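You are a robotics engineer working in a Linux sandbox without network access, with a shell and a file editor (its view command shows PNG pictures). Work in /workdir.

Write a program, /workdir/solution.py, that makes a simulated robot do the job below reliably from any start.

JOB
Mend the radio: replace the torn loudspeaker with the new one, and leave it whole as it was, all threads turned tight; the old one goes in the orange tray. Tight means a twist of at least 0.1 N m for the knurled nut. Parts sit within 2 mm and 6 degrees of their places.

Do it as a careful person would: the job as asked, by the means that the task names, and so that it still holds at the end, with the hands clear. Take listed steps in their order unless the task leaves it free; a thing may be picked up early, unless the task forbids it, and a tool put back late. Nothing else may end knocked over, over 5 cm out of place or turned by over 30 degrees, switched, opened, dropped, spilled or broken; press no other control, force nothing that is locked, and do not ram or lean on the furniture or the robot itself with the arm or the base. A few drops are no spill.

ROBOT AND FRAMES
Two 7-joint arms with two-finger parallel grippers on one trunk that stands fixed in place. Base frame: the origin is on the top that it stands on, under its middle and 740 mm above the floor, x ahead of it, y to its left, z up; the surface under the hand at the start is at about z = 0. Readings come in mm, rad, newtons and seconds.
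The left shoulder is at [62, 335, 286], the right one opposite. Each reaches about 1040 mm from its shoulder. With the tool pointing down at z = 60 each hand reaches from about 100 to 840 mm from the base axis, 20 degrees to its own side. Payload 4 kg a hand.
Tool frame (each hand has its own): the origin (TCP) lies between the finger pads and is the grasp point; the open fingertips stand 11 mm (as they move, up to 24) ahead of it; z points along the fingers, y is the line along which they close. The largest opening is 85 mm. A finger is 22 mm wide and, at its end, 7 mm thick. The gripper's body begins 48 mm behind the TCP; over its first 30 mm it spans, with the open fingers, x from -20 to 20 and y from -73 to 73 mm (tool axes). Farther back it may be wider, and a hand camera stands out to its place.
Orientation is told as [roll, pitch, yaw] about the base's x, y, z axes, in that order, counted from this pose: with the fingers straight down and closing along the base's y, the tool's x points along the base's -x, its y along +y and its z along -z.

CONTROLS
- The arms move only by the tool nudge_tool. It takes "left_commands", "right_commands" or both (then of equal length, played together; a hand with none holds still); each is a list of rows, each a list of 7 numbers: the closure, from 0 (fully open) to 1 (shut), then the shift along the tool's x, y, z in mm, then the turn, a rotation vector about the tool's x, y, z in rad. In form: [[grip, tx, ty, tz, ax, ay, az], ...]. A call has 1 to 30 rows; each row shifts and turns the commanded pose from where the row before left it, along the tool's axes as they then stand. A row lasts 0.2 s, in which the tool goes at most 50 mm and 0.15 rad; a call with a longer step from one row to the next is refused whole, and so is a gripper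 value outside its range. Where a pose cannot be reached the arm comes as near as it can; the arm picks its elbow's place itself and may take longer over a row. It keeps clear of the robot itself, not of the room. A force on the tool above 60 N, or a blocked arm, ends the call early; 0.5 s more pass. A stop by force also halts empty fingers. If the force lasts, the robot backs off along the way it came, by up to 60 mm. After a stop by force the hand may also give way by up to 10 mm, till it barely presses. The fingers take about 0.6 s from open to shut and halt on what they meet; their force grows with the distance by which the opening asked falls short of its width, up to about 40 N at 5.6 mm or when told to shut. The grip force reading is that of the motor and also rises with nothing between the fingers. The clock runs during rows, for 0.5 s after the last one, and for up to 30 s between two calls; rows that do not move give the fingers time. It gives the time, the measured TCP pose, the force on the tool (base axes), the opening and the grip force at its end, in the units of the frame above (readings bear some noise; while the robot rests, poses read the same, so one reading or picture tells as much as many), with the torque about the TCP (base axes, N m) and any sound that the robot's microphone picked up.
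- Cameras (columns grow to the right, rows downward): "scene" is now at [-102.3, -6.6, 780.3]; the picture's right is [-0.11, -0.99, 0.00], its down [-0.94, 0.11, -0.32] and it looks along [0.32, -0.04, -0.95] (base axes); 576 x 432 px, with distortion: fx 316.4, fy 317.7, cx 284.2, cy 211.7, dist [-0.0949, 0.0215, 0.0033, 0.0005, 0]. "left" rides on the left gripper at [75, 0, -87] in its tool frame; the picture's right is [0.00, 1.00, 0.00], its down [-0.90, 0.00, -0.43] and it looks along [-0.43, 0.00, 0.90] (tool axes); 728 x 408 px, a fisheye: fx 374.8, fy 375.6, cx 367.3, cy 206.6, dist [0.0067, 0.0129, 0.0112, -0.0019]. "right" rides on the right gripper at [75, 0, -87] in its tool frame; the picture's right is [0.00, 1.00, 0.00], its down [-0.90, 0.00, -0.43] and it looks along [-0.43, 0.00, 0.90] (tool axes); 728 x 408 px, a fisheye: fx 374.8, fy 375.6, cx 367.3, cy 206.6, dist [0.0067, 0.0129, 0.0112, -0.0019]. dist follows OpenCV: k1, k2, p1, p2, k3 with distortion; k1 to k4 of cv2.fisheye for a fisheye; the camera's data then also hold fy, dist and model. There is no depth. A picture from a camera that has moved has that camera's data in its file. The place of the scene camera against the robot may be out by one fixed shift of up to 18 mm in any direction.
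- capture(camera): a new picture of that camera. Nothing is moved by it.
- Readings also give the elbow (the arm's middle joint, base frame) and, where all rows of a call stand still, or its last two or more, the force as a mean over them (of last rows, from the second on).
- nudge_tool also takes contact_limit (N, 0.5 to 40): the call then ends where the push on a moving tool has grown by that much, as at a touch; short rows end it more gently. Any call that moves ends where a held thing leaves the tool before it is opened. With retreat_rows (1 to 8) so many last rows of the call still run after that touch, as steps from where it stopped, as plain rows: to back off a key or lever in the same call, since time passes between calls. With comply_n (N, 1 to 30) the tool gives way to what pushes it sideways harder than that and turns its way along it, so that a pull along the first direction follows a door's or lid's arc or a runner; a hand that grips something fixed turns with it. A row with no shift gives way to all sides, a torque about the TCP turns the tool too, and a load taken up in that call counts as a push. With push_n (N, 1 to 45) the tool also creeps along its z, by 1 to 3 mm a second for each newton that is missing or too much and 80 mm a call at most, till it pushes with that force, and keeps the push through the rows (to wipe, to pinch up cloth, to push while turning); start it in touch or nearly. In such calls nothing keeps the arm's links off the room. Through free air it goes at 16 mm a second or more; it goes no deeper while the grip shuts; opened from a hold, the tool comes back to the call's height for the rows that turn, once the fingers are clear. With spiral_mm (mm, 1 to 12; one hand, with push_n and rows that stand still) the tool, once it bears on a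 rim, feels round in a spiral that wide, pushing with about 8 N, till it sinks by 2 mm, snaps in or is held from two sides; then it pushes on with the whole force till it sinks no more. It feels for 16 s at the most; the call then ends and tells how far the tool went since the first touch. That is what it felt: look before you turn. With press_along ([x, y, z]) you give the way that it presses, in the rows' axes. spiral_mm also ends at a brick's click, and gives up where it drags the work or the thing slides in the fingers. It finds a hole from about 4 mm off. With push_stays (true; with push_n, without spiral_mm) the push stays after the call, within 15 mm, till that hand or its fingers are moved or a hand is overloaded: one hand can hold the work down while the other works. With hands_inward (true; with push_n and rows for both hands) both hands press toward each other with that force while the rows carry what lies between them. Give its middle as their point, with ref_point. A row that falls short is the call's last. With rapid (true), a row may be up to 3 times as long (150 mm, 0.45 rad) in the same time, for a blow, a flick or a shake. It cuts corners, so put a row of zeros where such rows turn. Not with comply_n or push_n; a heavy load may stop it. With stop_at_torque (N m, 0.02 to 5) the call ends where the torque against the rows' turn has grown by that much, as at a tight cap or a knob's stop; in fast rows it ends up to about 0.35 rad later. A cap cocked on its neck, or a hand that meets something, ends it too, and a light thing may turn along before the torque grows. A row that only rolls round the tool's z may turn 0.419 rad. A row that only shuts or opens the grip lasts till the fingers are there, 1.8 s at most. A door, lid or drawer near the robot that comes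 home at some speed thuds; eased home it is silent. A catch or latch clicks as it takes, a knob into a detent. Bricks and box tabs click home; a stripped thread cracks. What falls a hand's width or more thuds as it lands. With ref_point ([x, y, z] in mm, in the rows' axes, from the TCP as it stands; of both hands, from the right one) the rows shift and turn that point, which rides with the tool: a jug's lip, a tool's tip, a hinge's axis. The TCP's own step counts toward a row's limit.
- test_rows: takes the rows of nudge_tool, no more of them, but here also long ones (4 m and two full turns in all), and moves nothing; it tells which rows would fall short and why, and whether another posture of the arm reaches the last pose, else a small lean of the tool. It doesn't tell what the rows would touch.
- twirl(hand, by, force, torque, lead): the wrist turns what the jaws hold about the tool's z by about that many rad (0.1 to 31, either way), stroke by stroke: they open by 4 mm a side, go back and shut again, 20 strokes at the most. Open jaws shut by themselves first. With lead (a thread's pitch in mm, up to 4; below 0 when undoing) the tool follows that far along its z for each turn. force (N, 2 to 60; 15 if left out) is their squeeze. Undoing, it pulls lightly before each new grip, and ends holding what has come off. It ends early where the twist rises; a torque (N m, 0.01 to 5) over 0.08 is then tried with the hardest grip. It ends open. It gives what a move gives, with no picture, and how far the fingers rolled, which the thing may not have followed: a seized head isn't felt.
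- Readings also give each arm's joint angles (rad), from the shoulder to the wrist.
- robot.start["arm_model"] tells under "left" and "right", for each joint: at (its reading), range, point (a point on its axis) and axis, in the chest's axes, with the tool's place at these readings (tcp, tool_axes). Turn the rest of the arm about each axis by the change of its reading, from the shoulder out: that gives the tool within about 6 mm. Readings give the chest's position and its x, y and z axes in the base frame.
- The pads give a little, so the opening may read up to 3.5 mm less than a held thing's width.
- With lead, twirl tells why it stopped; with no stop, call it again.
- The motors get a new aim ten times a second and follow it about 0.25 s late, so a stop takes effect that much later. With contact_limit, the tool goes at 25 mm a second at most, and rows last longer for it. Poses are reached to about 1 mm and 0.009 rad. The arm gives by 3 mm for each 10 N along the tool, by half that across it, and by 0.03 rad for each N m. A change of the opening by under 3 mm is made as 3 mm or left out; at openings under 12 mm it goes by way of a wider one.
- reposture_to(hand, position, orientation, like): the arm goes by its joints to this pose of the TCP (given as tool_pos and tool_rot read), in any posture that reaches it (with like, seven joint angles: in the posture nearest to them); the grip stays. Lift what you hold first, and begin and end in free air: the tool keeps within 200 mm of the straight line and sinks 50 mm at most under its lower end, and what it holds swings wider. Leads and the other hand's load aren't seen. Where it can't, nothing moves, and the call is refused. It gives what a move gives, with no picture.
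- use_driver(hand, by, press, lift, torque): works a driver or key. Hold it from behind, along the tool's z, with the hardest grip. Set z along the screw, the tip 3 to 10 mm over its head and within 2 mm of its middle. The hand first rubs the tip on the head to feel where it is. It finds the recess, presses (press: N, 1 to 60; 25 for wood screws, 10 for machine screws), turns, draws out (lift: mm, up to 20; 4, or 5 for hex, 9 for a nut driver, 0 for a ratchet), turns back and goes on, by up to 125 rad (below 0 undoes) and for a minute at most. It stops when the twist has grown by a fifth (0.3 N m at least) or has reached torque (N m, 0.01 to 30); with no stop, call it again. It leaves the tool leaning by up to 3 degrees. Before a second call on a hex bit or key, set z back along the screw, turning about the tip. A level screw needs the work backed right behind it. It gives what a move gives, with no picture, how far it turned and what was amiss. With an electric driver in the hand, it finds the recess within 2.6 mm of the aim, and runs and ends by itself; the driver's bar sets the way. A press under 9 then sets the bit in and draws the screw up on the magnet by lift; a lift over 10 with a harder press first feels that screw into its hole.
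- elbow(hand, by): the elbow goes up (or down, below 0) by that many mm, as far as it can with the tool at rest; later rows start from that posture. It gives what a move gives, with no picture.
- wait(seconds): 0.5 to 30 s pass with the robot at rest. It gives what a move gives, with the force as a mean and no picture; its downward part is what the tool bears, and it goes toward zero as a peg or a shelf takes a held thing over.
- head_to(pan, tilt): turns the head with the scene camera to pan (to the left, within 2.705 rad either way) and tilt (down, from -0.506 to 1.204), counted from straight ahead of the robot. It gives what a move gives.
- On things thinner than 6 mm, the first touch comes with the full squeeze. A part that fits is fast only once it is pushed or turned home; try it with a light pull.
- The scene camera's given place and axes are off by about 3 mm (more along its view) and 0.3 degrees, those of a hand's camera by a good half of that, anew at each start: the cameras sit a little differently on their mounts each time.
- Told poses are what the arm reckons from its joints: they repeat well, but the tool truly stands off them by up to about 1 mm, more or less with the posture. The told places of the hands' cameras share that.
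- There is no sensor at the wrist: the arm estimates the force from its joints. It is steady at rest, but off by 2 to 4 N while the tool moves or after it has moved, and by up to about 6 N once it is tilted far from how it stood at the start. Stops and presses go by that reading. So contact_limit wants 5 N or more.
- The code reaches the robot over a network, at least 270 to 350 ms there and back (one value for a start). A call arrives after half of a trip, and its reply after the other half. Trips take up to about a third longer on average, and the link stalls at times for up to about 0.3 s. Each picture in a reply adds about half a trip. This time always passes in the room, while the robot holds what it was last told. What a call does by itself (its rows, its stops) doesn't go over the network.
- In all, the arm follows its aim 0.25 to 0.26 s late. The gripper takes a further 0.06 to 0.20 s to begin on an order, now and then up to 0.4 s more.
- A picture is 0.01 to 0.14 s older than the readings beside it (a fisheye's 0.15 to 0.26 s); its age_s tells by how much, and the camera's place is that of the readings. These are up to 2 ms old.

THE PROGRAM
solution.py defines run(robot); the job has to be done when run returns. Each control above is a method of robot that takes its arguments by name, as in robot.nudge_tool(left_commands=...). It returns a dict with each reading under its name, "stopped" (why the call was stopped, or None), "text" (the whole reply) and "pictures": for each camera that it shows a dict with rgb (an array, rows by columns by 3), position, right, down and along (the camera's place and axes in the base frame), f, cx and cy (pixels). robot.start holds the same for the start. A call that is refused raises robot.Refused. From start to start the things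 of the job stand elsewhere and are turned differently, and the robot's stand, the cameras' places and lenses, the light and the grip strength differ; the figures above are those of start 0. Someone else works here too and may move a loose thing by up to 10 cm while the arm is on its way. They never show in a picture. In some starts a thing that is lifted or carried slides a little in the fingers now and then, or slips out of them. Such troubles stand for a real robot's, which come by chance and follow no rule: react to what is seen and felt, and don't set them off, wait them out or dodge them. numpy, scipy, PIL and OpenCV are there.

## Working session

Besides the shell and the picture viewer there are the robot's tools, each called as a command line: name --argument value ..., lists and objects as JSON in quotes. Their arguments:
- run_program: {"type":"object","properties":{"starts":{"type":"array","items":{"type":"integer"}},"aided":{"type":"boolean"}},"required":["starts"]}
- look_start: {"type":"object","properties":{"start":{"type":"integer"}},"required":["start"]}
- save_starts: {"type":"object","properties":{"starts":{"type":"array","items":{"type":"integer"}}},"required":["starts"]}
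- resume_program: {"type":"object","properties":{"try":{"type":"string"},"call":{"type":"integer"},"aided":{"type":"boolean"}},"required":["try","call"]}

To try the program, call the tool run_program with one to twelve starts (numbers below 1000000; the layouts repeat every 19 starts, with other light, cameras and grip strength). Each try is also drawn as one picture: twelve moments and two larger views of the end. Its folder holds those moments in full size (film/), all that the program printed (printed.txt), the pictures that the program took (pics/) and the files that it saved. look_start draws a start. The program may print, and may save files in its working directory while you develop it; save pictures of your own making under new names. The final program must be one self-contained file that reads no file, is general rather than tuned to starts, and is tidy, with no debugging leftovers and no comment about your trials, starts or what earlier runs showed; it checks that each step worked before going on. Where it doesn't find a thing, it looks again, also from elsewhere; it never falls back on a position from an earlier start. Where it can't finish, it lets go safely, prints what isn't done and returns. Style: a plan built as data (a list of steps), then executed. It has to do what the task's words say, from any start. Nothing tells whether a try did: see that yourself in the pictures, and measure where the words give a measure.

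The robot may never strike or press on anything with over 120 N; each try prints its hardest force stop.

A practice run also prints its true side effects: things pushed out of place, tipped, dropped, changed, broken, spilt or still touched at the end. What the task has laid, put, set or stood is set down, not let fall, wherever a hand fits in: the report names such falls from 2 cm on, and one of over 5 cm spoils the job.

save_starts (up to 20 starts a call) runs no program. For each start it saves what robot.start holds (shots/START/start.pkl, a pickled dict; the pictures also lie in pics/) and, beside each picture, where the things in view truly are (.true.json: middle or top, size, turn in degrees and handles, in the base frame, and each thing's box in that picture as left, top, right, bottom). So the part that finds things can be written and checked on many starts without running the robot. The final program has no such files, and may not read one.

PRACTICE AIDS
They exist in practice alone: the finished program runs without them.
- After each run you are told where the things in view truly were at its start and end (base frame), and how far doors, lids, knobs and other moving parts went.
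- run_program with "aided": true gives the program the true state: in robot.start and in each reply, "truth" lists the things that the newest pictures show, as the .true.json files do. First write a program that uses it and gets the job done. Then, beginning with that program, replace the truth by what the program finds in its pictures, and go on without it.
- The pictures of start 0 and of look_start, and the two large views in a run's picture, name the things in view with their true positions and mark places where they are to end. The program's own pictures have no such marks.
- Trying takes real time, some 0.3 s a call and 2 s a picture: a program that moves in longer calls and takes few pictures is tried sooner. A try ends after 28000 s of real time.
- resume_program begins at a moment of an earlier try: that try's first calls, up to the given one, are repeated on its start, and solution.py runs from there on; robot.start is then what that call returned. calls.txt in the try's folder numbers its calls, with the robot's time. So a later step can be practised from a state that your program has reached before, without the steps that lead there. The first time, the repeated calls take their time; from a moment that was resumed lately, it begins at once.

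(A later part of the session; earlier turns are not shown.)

View /workdir/pics/all.png

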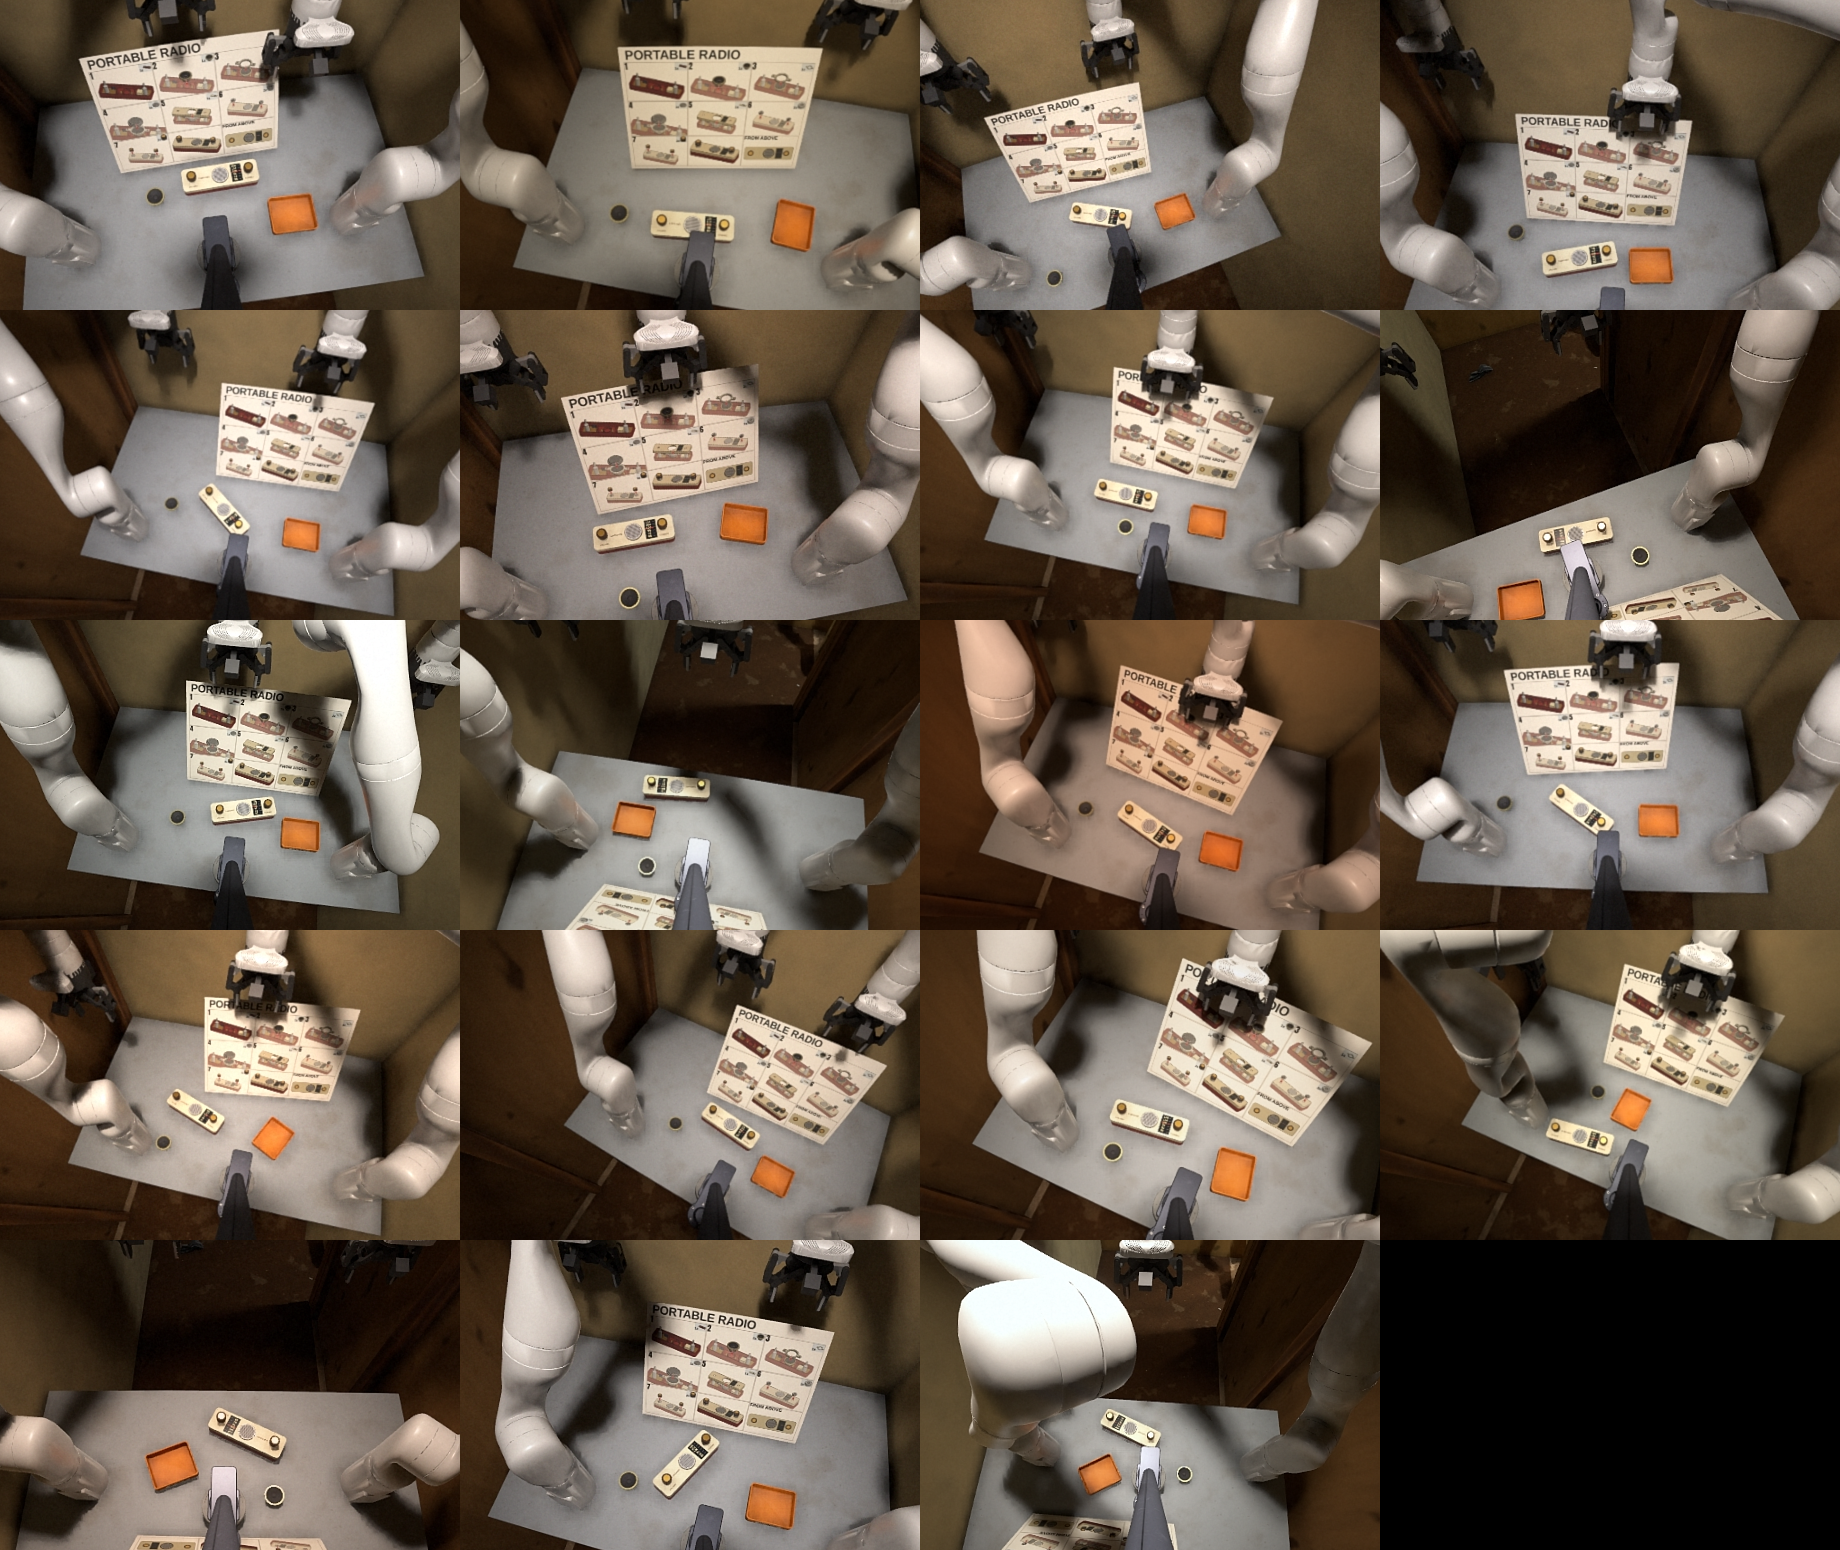

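```bash
cd /workdir; python3 -c "
import cv2,numpy as np
ims=[cv2.imread(f'/workdir/shots/{s}/pics/000_right.png') for s in [3,5,6,9,10,11,12,14]]
rows=[np.hstack([i[::-1,::-1] for i in ims[r*2:r*2+2]]) for r in range(4)]
cv2.imwrite('/workdir/pics/all.png',np.vstack(rows))
i=cv2.imread('/workdir/shots/5/pics/000_scene.png')
cv2.imwrite('/workdir/pics/a.png',cv2.resize(i[50:330,140:400],None,fx=4,fy=4,interpolation=cv2.INTER_CUBIC))
"
```

```text
(no output)
```

View /workdir/pics/all.png

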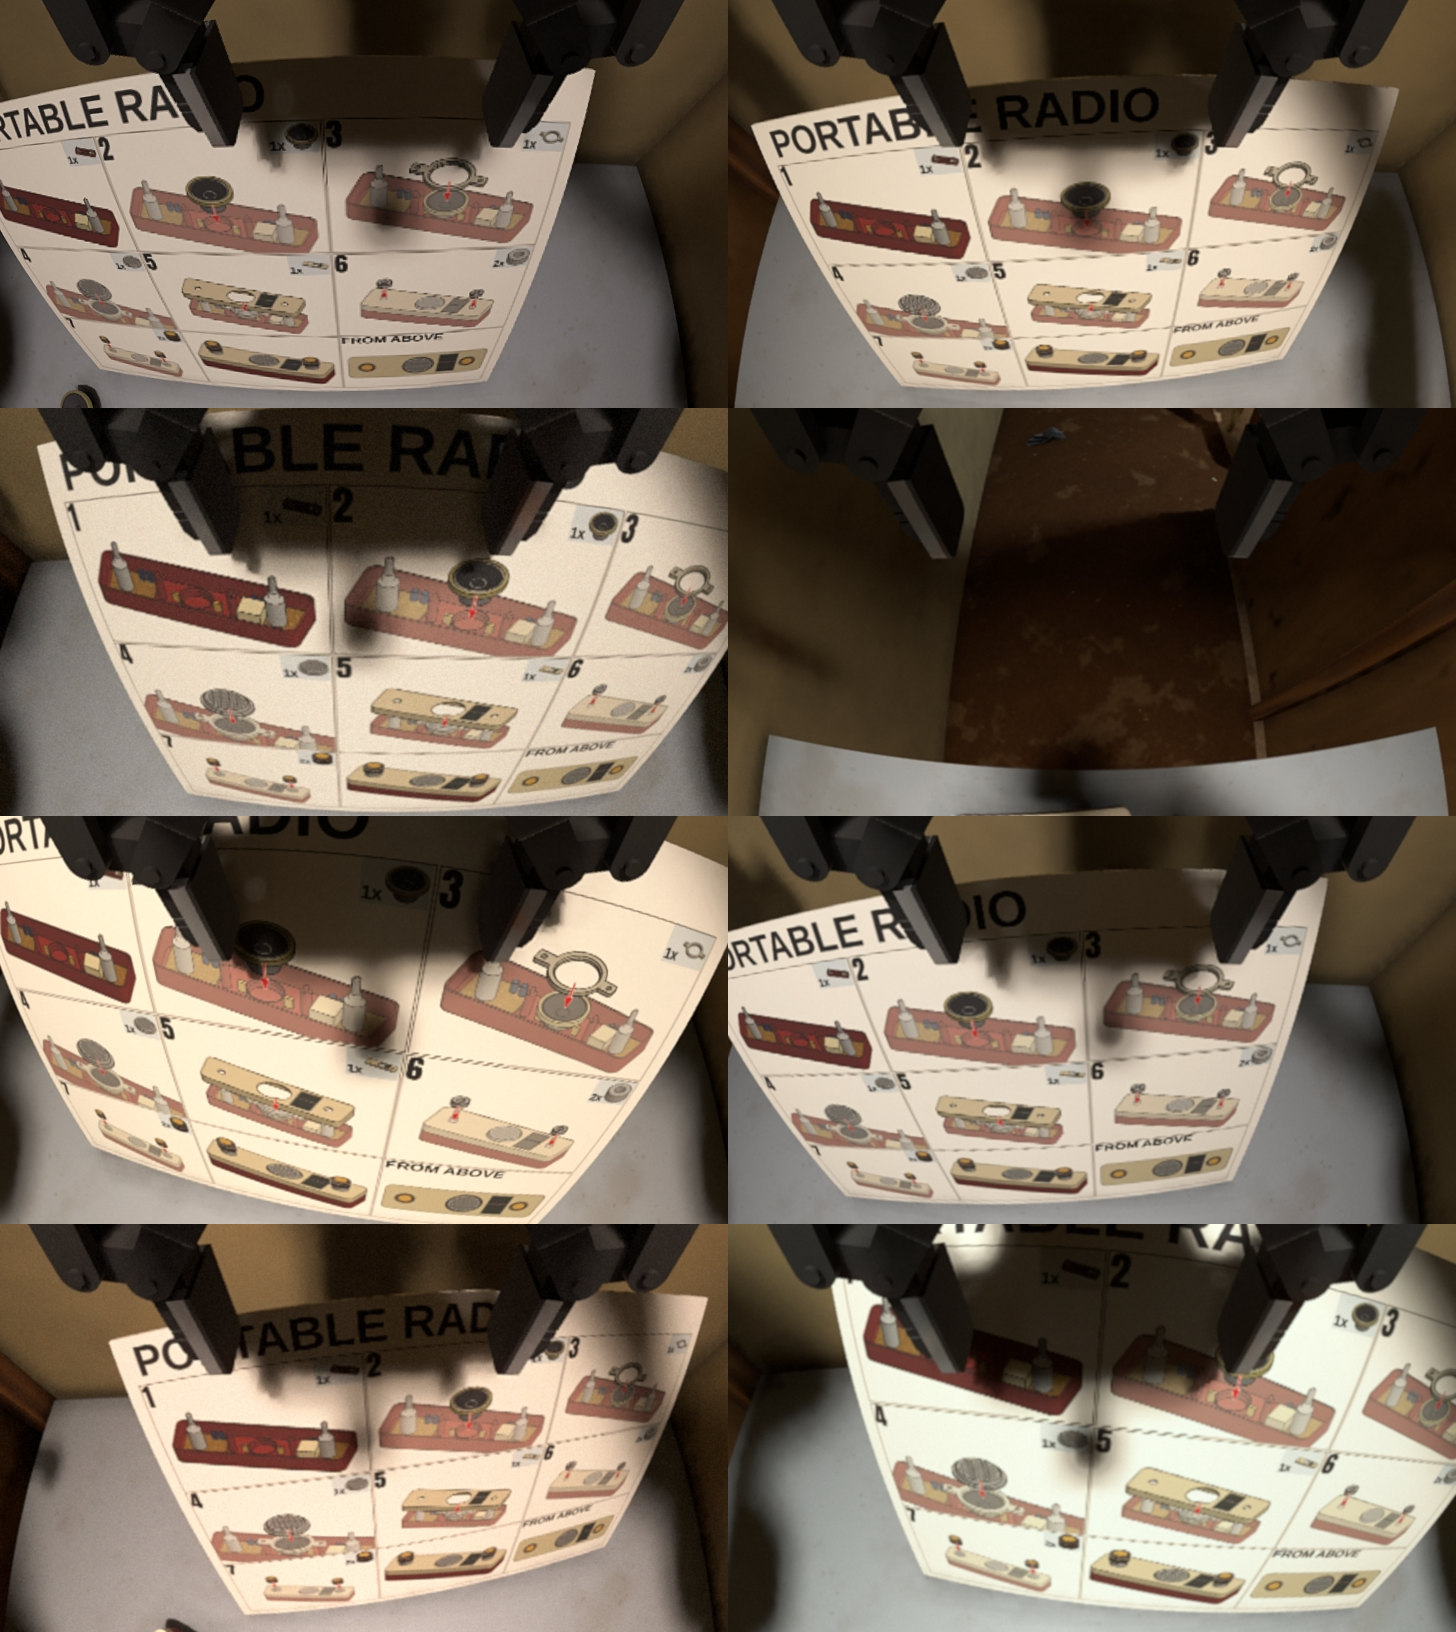

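View /workdir/pics/a.png

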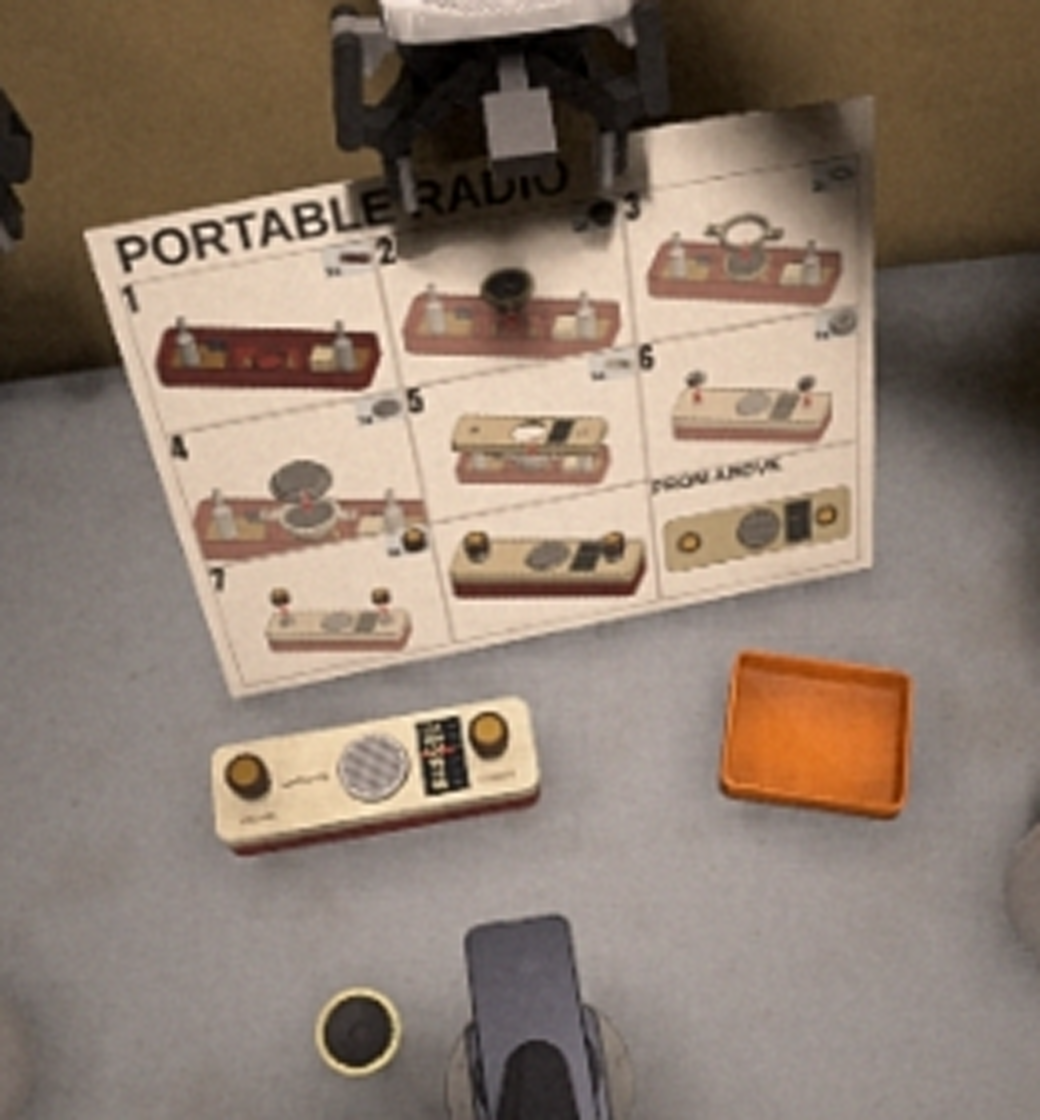

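```bash
mkdir -p /workdir/dev; cd /workdir; cat > dev/base.py <<'EOF'
import numpy as np, cv2, pickle, os, time
from scipy.spatial.transform import Rotation as Rot
np.set_printoptions(precision=2, suppress=True, linewidth=160)
R0 = np.diag([-1.0, 1.0, -1.0])
def rot_of(rpy): return Rot.from_euler('xyz', rpy).as_matrix() @ R0
def rpy_of(R): return Rot.from_matrix(R @ R0).as_euler('xyz')
def down(yaw, pitch=0.0, roll=0.0):
    return Rot.from_euler('xyz', [np.radians(roll), np.radians(pitch), np.radians(yaw)]).as_matrix() @ R0
class Bot:
    def __init__(s, robot):
        s.r = robot; s.last = robot.start; s.grip = {h: 1 - robot.start[h + '_grip_width'] / 85.0 if robot.start[h + '_grip_width']<84 else 0.0 for h in ('left', 'right')}; s.n = 0
    def pos(s, h): return np.array(s.last[h + '_tool_pos'], float)
    def rot(s, h): return rot_of(s.last[h + '_tool_rot'])
    def rep(s, h, tag=''):
        r = s.last
        print(tag, h, 't', r['time'], 'pos', r[h + '_tool_pos'], 'rot', np.degrees(r[h + '_tool_rot']), 'F', r[h + '_wrist_force'], 'M', r[h + '_moment'], 'w', r[h + '_grip_width'], 'gf', r[h + '_gripper_force'], 'q', r[h + '_joint angles'], 'STOP' , r['stopped'], list(r.get('pictures', {})))
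        ex = [l for l in r['text'].split('\n') if not l.startswith(('left_', 'right_', 'time', 'chest', 'head', 'pictures'))]
        if ex: print('     ', ex)
    def rows(s, h, p, R=None, grip=None, step=40.0, astep=0.14, p0=None, Ra=None):
        p0 = s.pos(h) if p0 is None else p0; Ra = s.rot(h) if Ra is None else Ra
        R = Ra if R is None else R
        g = s.grip[h] if grip is None else grip
        rv = Rot.from_matrix(Ra.T @ R).as_rotvec()
        d = np.asarray(p, float) - p0
        n = int(max(1, np.ceil(np.linalg.norm(d) / step), np.ceil(np.linalg.norm(rv) / astep)))
        out = []
        for i in range(n):
            Ri = Ra @ Rot.from_rotvec(rv * i / n).as_matrix()
            out.append([float(g)] + list(map(float, Ri.T @ d / n)) + list(map(float, rv / n)))
        return out
    def send(s, h, rows, **kw):
        for i in range(0, len(rows), 30):
            s.last = s.r.nudge_tool(**{h + '_commands': rows[i:i + 30]}, **kw)
            s.grip[h] = rows[i:i+30][-1][0]
            if s.last['stopped']: break
        return s.last
    def move(s, h, p, R=None, grip=None, step=40.0, tag='move', **kw):
        s.send(h, s.rows(h, p, R, grip, step), **kw); s.rep(h, tag); return s.last
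    def jaw(s, h, width, tag='jaw'):
        s.send(h, [[float(np.clip(1 - width / 85.0, 0, 1)), 0, 0, 0, 0, 0, 0]]); s.rep(h, tag); return s.last
    def snap(s, cam, name=None):
        r = s.r.capture(camera=cam)
        p = r['pictures'][cam]
        if name:
            pickle.dump({'pic': p, 'read': {k: v for k, v in r.items() if k != 'pictures'}}, open(name + '.pkl', 'wb'))
        s.cap = r
        return p
EOF
cat > dev/e1.py <<'EOF'
def run(robot):
    print(os.getcwd(), os.path.exists('/workdir/dev/base.py'))
    b = Bot(robot)
    h='left'
    print([a for a in dir(robot) if not a.startswith('_')])
    b.move('right', [330,-300,330])
    b.move(h, [270, 100, 330])
    print(b.last['text']); print(b.last.keys())
    r=robot.test_rows(left_commands=b.rows(h,[100,0,100],step=1000)); print(r)
    # leaflet close-ups
    for k,(y,z) in enumerate([(80,200),(-40,200),(-150,200),(-40,130),(80,130)]):
        b.move(h,[310 if z>150 else 280,y,z],down(0,-20))
        b.snap(h,'leaf%d'%k)
    print(b.cap.keys(), b.cap['text'])
    b.move(h,[230,72,150],down(0))
    b.snap(h,'r0')
    b.move(h,[215,72,90],down(0))
    b.snap(h,'r1')
    b.move(h,[205,142,90],down(0))
    b.snap(h,'r2')
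    b.move(h,[190,142,90],down(0,-35))
    b.snap(h,'r3')
    b.move(h,[190,142,90],down(-90,-35))
    b.snap(h,'r4')
    b.move(h,[50,110,110],down(-120,0))
    b.snap(h,'r5')
    b.snap('scene','s5')
EOF
cat dev/base.py dev/e1.py > solution.py
```

```text
(no output)
```

run_program --starts '[5]' --aided true

```text
start 5: the program ran to its end; ended at 29 s after 26 calls; force stops 0; side effects: none; picture: runs/003_start5/film.png
truly, at the start (base frame, mm): radio case middle [193.0, 72.0, 29.0], turned -88.0 degrees; new loudspeaker middle [45.0, 96.0, 12.0], turned 38.0 degrees; speaker grille middle [193.0, 72.0, 34.0], turned -88.0 degrees; radio front panel middle [193.0, 72.0, 29.0], turned -88.0 degrees; knurled nut middle [190.0, 142.0, 40.0], turned -88.0 degrees; radio knob middle [190.0, 142.0, 56.0], turned -88.0 degrees; knurled nut middle [195.0, 2.0, 40.0], turned -88.0 degrees; radio knob middle [195.0, 2.0, 56.0], turned -88.0 degrees; orange tray top [181.0, -195.0, 4.0], turned 73.0 degrees; leaflet middle [374.0, -44.0, 133.0], turned -86.0 degrees; orange tray middle [181.0, -195.0, 13.0], turned 73.0 degrees
truly, at the end (base frame, mm): radio case middle [193.0, 72.0, 29.0], turned -88.0 degrees; new loudspeaker middle [45.0, 96.0, 12.0], turned 38.0 degrees; speaker grille middle [193.0, 72.0, 34.0], turned -88.0 degrees; radio front panel middle [193.0, 72.0, 29.0], turned -88.0 degrees; knurled nut middle [190.0, 142.0, 40.0], turned -88.0 degrees; radio knob middle [190.0, 142.0, 56.0], turned -88.0 degrees; knurled nut middle [195.0, 2.0, 40.0], turned -88.0 degrees; radio knob middle [195.0, 2.0, 56.0], turned -88.0 degrees; orange tray top [181.0, -195.0, 4.0], turned 73.0 degrees; leaflet middle [374.0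, -44.0, 133.0], turned -86.0 degrees; orange tray middle [181.0, -195.0, 13.0], turned 73.0 degrees
 0.58, -0.07] w 85.1 gf 0.0 q [0.939, 0.508, -0.456, 1.981, 0.831, 0.798, 1.182] STOP None []
      ["left joints allow a turn about the tool's z of: [2.094, -5.585]"]
move left t 15.7 pos [279.4, 80.4, 130.6] rot [ -0.17 -20.11  -0.11] F [2.5, -1.0, -0.2] M [0.11, 0.51, 0.09] w 85.1 gf 0.2 q [0.78, 0.305, -0.436, 2.321, 0.895, 0.592, 1.183] STOP None []
      ["left joints allow a turn about the tool's z of: [2.269, -6.109]"]
dict_keys(['stopped', 'text', 'taken', 'truth', 'pictures']) taken
move left t 17.8 pos [230.2, 71.1, 149.3] rot [0.   0.   0.52] F [1.0, -0.6, 1.2] M [0.07, 0.25, 0.01] w 85.1 gf 0.1 q [0.365, 0.344, -0.775, 2.154, 0.347, 0.768, 1.768] STOP None []
      ["left joints allow a turn about the tool's z of: [2.443, -6.109]"]
move left t 19.6 pos [215.0, 72.0, 90.6] rot [0.11 0.17 0.  ] F [0.3, -1.1, 0.5] M [-0.02, 0.07, -0.1] w 85.1 gf 0.0 q [0.531, 0.464, -0.646, 2.26, 0.52, 0.567, 1.567] STOP None []
      ["left joints allow a turn about the tool's z of: [2.269, -6.283]"]
move left t 21.3 pos [204.7, 142.9, 89.8] rot [-0.11  0.11  0.  ] F [-0.2, 0.9, 0.9] M [-0.05, 0.05, -0.2] w 85.1 gf 0.1 q [0.363, 0.365, -0.674, 2.452, 0.529, 0.454, 1.655] STOP None []
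      ["left joints allow a turn about the tool's z of: [2.618, -6.283]"]
move left t 23.6 pos [201.6, 141.9, 90.2] rot [ 0.   -8.82 -0.17] F [1.1, -0.5, -1.0] M [0.07, 0.29, -0.1] w 85.1 gf 0.1 q [0.572, 0.33, -0.646, 2.532, 0.902, 0.436, 1.115] STOP None []
      ['left hand out of reach, approached as far as the arm can: row 2 (row 2: joint 4 at its end (1 is at the shoulder); short by 2.0 mm and 0.087 rad)', "left joints allow a turn about the tool's z of: [2.793, -4.363]"]
move left t 25.2 pos [201.9, 141.7, 90.3] rot [ 0.   -8.88 -0.69] F [1.1, -1.2, -0.9] M [0.3, 0.25, -0.09] w 85.1 gf 0.1 q [0.487, 0.356, -0.759, 2.531, 0.965, 0.476, 1.051] STOP None []
      ['left hand out of reach, approached as far as the arm can: row 1 (row 1: joint 4 at its end (1 is at the shoulder); short by 1.0 mm and 0.122 rad)', "left joints allow a turn about the tool's z of: [2.443, -4.363]"]
move left t 27.7 pos [176.9, 134.8, 95.1] rot [  1.6   -7.62 -20.57] F [0.3, -0.6, 0.7] M [0.14, 0.15, 0.0] w 85.1 gf 0.1 q [0.216, 0.785, -1.506, 2.532, 1.197, 1.023, 0.883] STOP None []
      ['left hand out of reach, approached as far as the arm can: row 3 (row 3: joint 4 at its end (1 is at the shoulder); short by 6.0 mm and 0.07 rad)', "left joints allow a turn about the tool's z of: [2.443, -4.538]"]
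```

```bash
cd /workdir/runs/003_start5; ls -R . | head -60; cat printed.txt | cut -c1-330; cat calls.txt | cut -c1-200
```

```text
.:
calls.txt
film
film.png
leaf0.pkl
leaf1.pkl
leaf2.pkl
leaf3.pkl
leaf4.pkl
pics
printed.txt
r0.pkl
r1.pkl
r2.pkl
r3.pkl
r4.pkl
r5.pkl
s5.pkl
solution.py

./film:
00_0s.png
01_5s.png
02_5s.png
03_12s.png
04_12s.png
05_18s.png
06_18s.png
07_24s.png
08_24s.png
09_29s.png
10_29s.png
11_29s.png

./pics:
000_left.json
000_left.png
000_right.json
000_right.png
000_scene.json
000_scene.png
006_left.json
006_left.png
008_left.json
008_left.png
011_left.json
011_left.png
013_left.json
013_left.png
015_left.json
015_left.png
018_left.json
018_left.png
020_left.json
020_left.png
022_left.json
022_left.png
025_left.json
025_left.png
027_left.json
/workdir/runs/003_start5 True
['Refused', 'start']
move right t 2.9 pos [329.9, -299.1, 329.4] rot [ 0.   -0.23  0.  ] F [-1.0, 0.2, 0.4] M [-0.16, -0.22, 0.1] w 85.1 gf 0.1 q [0.194, -0.091, 0.075, 1.871, 0.009, 1.356, 3.021] STOP None []
      ["right joints allow a turn about the tool's z of: [6.109, 0.0]"]
move left t 4.9 pos [269.7, 99.3, 329.5] rot [ 0.11  0.   -0.11] F [-1.2, -0.1, 1.0] M [0.0, -0.19, -0.02] w 85.1 gf 0.0 q [0.202, 0.037, -0.646, 1.758, 0.024, 1.356, 2.29] STOP None []
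      ["left joints allow a turn about the tool's z of: [0.698, -5.236]"]
time: 4.9
left_tool_pos: [269.7, 99.3, 329.5]
left_tool_rot: [0.002, 0.0, -0.002]
left_wrist_force: [-1.2, -0.1, 1.0]
left_moment: [0.0, -0.19, -0.02]
left_grip_width: 85.1
left_gripper_force: 0.0
left_joint angles: [0.202, 0.037, -0.646, 1.758, 0.024, 1.356, 2.29]
left_elbow: [72.0, 334.0, 705.8]
right_tool_pos: [329.9, -299.2, 329.4]
right_tool_rot: [0.0, -0.004, 0.0]
right_wrist_force: [-0.9, 0.0, 0.4]
right_moment: [-0.13, -0.21, 0.1]
right_grip_width: 85.1
right_gripper_force: 0.2
right_joint angles: [0.194, -0.091, 0.075, 1.871, 0.009, 1.356, 3.021]
right_elbow: [24.0, -342.0, 704.9]
left joints allow a turn about the tool's z of: [0.698, -5.236]
chest position: [-0.0, -0.0, 285.9]
chest axes: [[1.0, 0.0, 0.0], [0.0, 1.0, 0.0], [0.0, 0.0, 1.0]]
head pan, tilt: [-0.147, 1.134]
dict_keys(['stopped', 'text', 'time', 'left_tool_pos', 'left_tool_rot', 'left_wrist_force', 'left_moment', 'left_grip_width', 'left_gripper_force', 'left_joint angles', 'left_elbow', 'right_tool_pos', 'right_tool_rot', 'right_wrist_force', 'right_moment', 'right_grip_width', 'right_gripper_force', 'right_joint angles', 'right_el
{'stopped': None, 'text': 'every row is in reach', 'every row is in reach': '', 'truth': [{'name': 'radio case', 'centre': [193.0, 72.0, 29.0], 'size': [190.0, 58.0, 58.0], 'yaw': -88.0, 'tilt': 0, 'foot_top_z': [0.0, 58.0]}, {'name': 'new loudspeaker', 'centre': [45.0, 96.0, 12.0], 'size': [46.0, 46.0, 23.0], 'yaw': 38.0, 'tilt
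move left t 7.1 pos [310.5, 80.4, 200.3] rot [  0.   -19.88   0.4 ] F [0.7, -0.3, 0.4] M [-0.07, 0.29, -0.21] w 85.1 gf 0.1 q [0.593, 0.169, -0.506, 2.159, 0.586, 0.757, 1.632] STOP None []
      ["left joints allow a turn about the tool's z of: [2.269, -4.887]"]
move left t 9.4 pos [308.7, -40.8, 200.3] rot [ -0.11 -20.05  -0.23] F [2.3, -1.0, 0.0] M [0.15, 0.36, 0.05] w 85.1 gf 0.1 q [0.817, 0.408, -0.52, 1.85, 0.677, 0.946, 1.443] STOP None []
      ["left joints allow a turn about the tool's z of: [2.094, -5.76]"]
move left t 11.5 pos [311.1, -149.8, 199.7] rot [  0.   -20.    -0.11] F [1.6, -2.0, 0.2] M [0.29, 0.33, 0.07] w 85.1 gf 0.1 q [0.972, 0.625, -0.501, 1.491, 0.709, 1.127, 1.433] STOP None []
      ["left joints allow a turn about the tool's z of: [1.745, -5.411]"]
move left t 13.7 pos [279.2, -39.6, 129.9] rot [  0.   -20.11  -0.11] F [2.4, -0.3, 0.4] M [-0.02, 0.58, -0.07] w 85.1 gf 0.0 q [0.939, 0.508, -0.456, 1.981, 0.831, 0.798, 1.182] STOP None []
      ["left joints allow a turn about the tool's z of: [2.094, -5.585]"]
move left t 15.7 pos [279.4, 80.4, 130.6] rot [ -0.17 -20.11  -0.11] F [2.5, -1.0, -0.2] M [0.11, 0.51, 0.09] w 85.1 gf 0.2 q [0.78, 0.305, -0.436, 2.321, 0.895, 0.592, 1.183] STOP None []
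      ["left joints allow a turn about the tool's z of: [2.269, -6.109]"]
dict_keys(['stopped', 'text', 'taken', 'truth', 'pictures']) taken
move left t 17.8 pos [230.2, 71.1, 149.3] rot [0.   0.   0.52] F [1.0, -0.6, 1.2] M [0.07, 0.25, 0.01] w 85.1 gf 0.1 q [0.365, 0.344, -0.775, 2.154, 0.347, 0.768, 1.768] STOP None []
      ["left joints allow a turn about the tool's z of: [2.443, -6.109]"]
move left t 19.6 pos [215.0, 72.0, 90.6] rot [0.11 0.17 0.  ] F [0.3, -1.1, 0.5] M [-0.02, 0.07, -0.1] w 85.1 gf 0.0 q [0.531, 0.464, -0.646, 2.26, 0.52, 0.567, 1.567] STOP None []
      ["left joints allow a turn about the tool's z of: [2.269, -6.283]"]
move left t 21.3 pos [204.7, 142.9, 89.8] rot [-0.11  0.11  0.  ] F [-0.2, 0.9, 0.9] M [-0.05, 0.05, -0.2] w 85.1 gf 0.1 q [0.363, 0.365, -0.674, 2.452, 0.529, 0.454, 1.655] STOP None []
      ["left joints allow a turn about the tool's z of: [2.618, -6.283]"]
move left t 23.6 pos [201.6, 141.9, 90.2] rot [ 0.   -8.82 -0.17] F [1.1, -0.5, -1.0] M [0.07, 0.29, -0.1] w 85.1 gf 0.1 q [0.572, 0.33, -0.646, 2.532, 0.902, 0.436, 1.115] STOP None []
      ['left hand out of reach, approached as far as the arm can: row 2 (row 2: joint 4 at its end (1 is at the shoulder); short by 2.0 mm and 0.087 rad)', "left joints allow a turn about the tool's z of: [2.793, -4.363]"]
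move left t 25.2 pos [201.9, 141.7, 90.3] rot [ 0.   -8.88 -0.69] F [1.1, -1.2, -0.9] M [0.3, 0.25, -0.09] w 85.1 gf 0.1 q [0.487, 0.356, -0.759, 2.531, 0.965, 0.476, 1.051] STOP None []
      ['left hand out of reach, approached as far as the arm can: row 1 (row 1: joint 4 at its end (1 is at the shoulder); short by 1.0 mm and 0.122 rad)', "left joints allow a turn about the tool's z of: [2.443, -4.363]"]
move left t 27.7 pos [176.9, 134.8, 95.1] rot [  1.6   -7.62 -20.57] F [0.3, -0.6, 0.7] M [0.14, 0.15, 0.0] w 85.1 gf 0.1 q [0.216, 0.785, -1.506, 2.532, 1.197, 1.023, 0.883] STOP None []
      ['left hand out of reach, approached as far as the arm can: row 3 (row 3: joint 4 at its end (1 is at the shoulder); short by 6.0 mm and 0.07 rad)', "left joints allow a turn about the tool's z of: [2.443, -4.538]"]
1 2.9 s nudge_tool
2 4.9 s nudge_tool
3 5.3 s test_rows
4 7.1 s nudge_tool
5 7.4 s capture
6 9.4 s nudge_tool
7 9.7 s capture
8 11.5 s nudge_tool
9 11.9 s capture
10 13.7 s nudge_tool
11 14.1 s capture
12 15.7 s nudge_tool
13 16.1 s capture
14 17.8 s nudge_tool
15 18.1 s capture
16 19.6 s nudge_tool
17 19.9 s capture
18 21.3 s nudge_tool
19 21.6 s capture
20 23.6 s nudge_tool
21 24.0 s capture
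22 25.2 s nudge_tool
23 25.6 s capture
24 27.7 s nudge_tool
25 28.1 s capture
26 28.6 s capture
```

View /workdir/runs/003_start5/film.png

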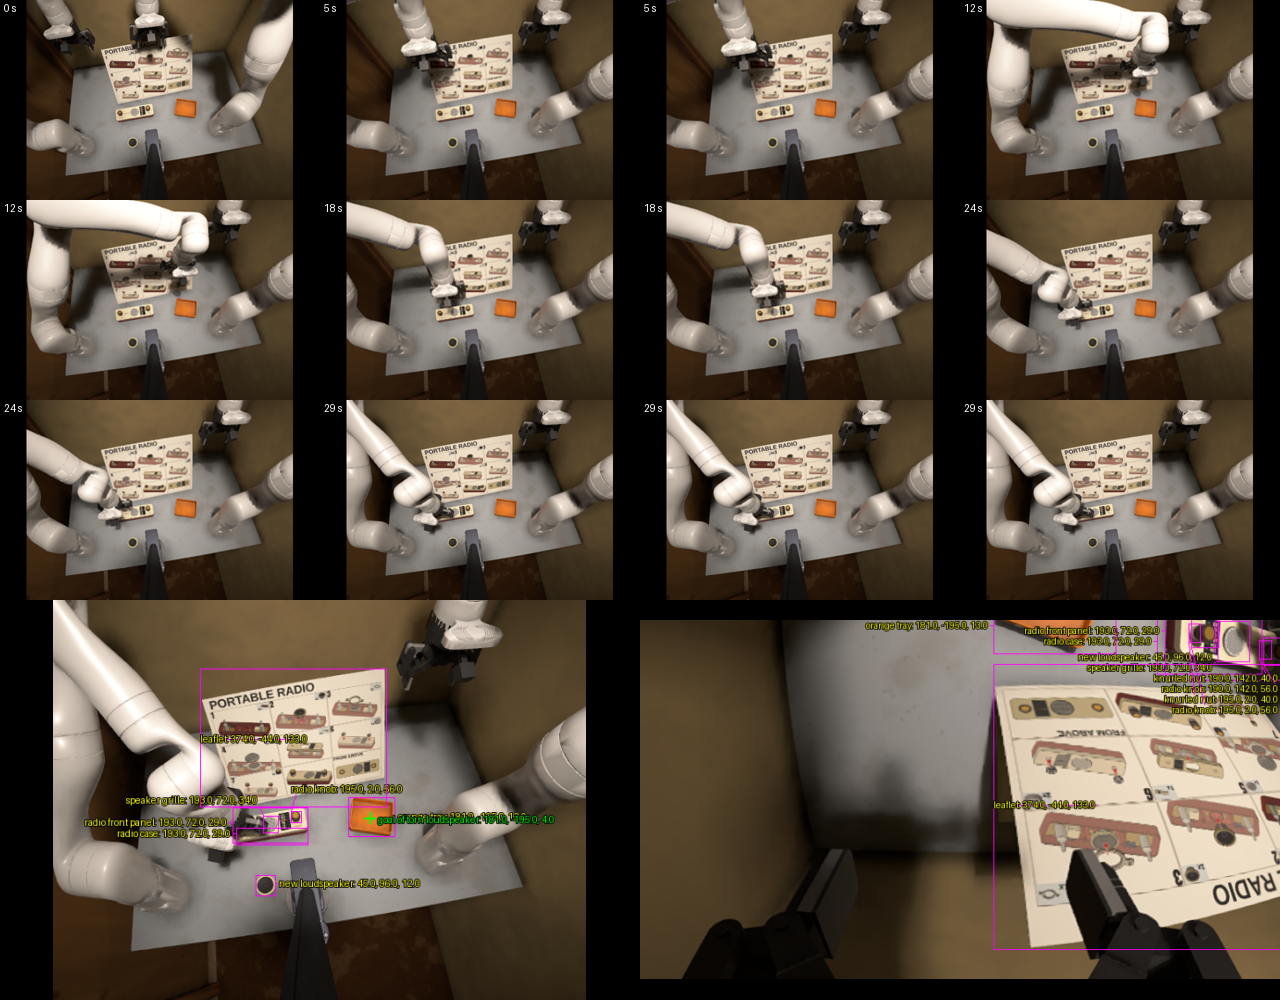

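```bash
cd /workdir; cat > dev/mont.py <<'EOF'
import sys,pickle,cv2,numpy as np
def load(f):
    if f.endswith('.pkl'): return pickle.load(open(f,'rb'))['pic']['rgb'][:,:,::-1]
    return cv2.imread(f)
def mont(fs,out,cols=2,scale=1.0,flip=True):
    ims=[]
    for f in fs:
        i=load(f)
        if flip and i.shape[1]==728: i=i[::-1,::-1]
        i=np.ascontiguousarray(i)
        if i.shape[:2]!=(408,728):
            j=np.zeros((408,728,3),np.uint8); k=cv2.resize(i,(int(i.shape[1]*408/i.shape[0]),408)); j[:,:k.shape[1]]=k[:,:728]; i=j
        i=cv2.resize(i,None,fx=scale,fy=scale,interpolation=cv2.INTER_CUBIC)
        cv2.putText(i,f.split('/')[-1],(5,18),0,0.55,(0,255,0),1)
        ims.append(i)
    while len(ims)%cols: ims.append(ims[0]*0)
    cv2.imwrite(out,np.vstack([np.hstack(ims[r:r+cols]) for r in range(0,len(ims),cols)]))
if __name__=='__main__':
    mont(sys.argv[4:],sys.argv[1],int(sys.argv[2]),float(sys.argv[3]))
EOF
cd runs/003_start5; python3 ../../dev/mont.py /workdir/pics/a.png 1 2 leaf0.pkl leaf1.pkl leaf2.pkl;  python3 ../../dev/mont.py /workdir/pics/b.png 2 1.3 r0.pkl r1.pkl r2.pkl r3.pkl leaf3.pkl leaf4.pkl
```

```text
(no output)
```

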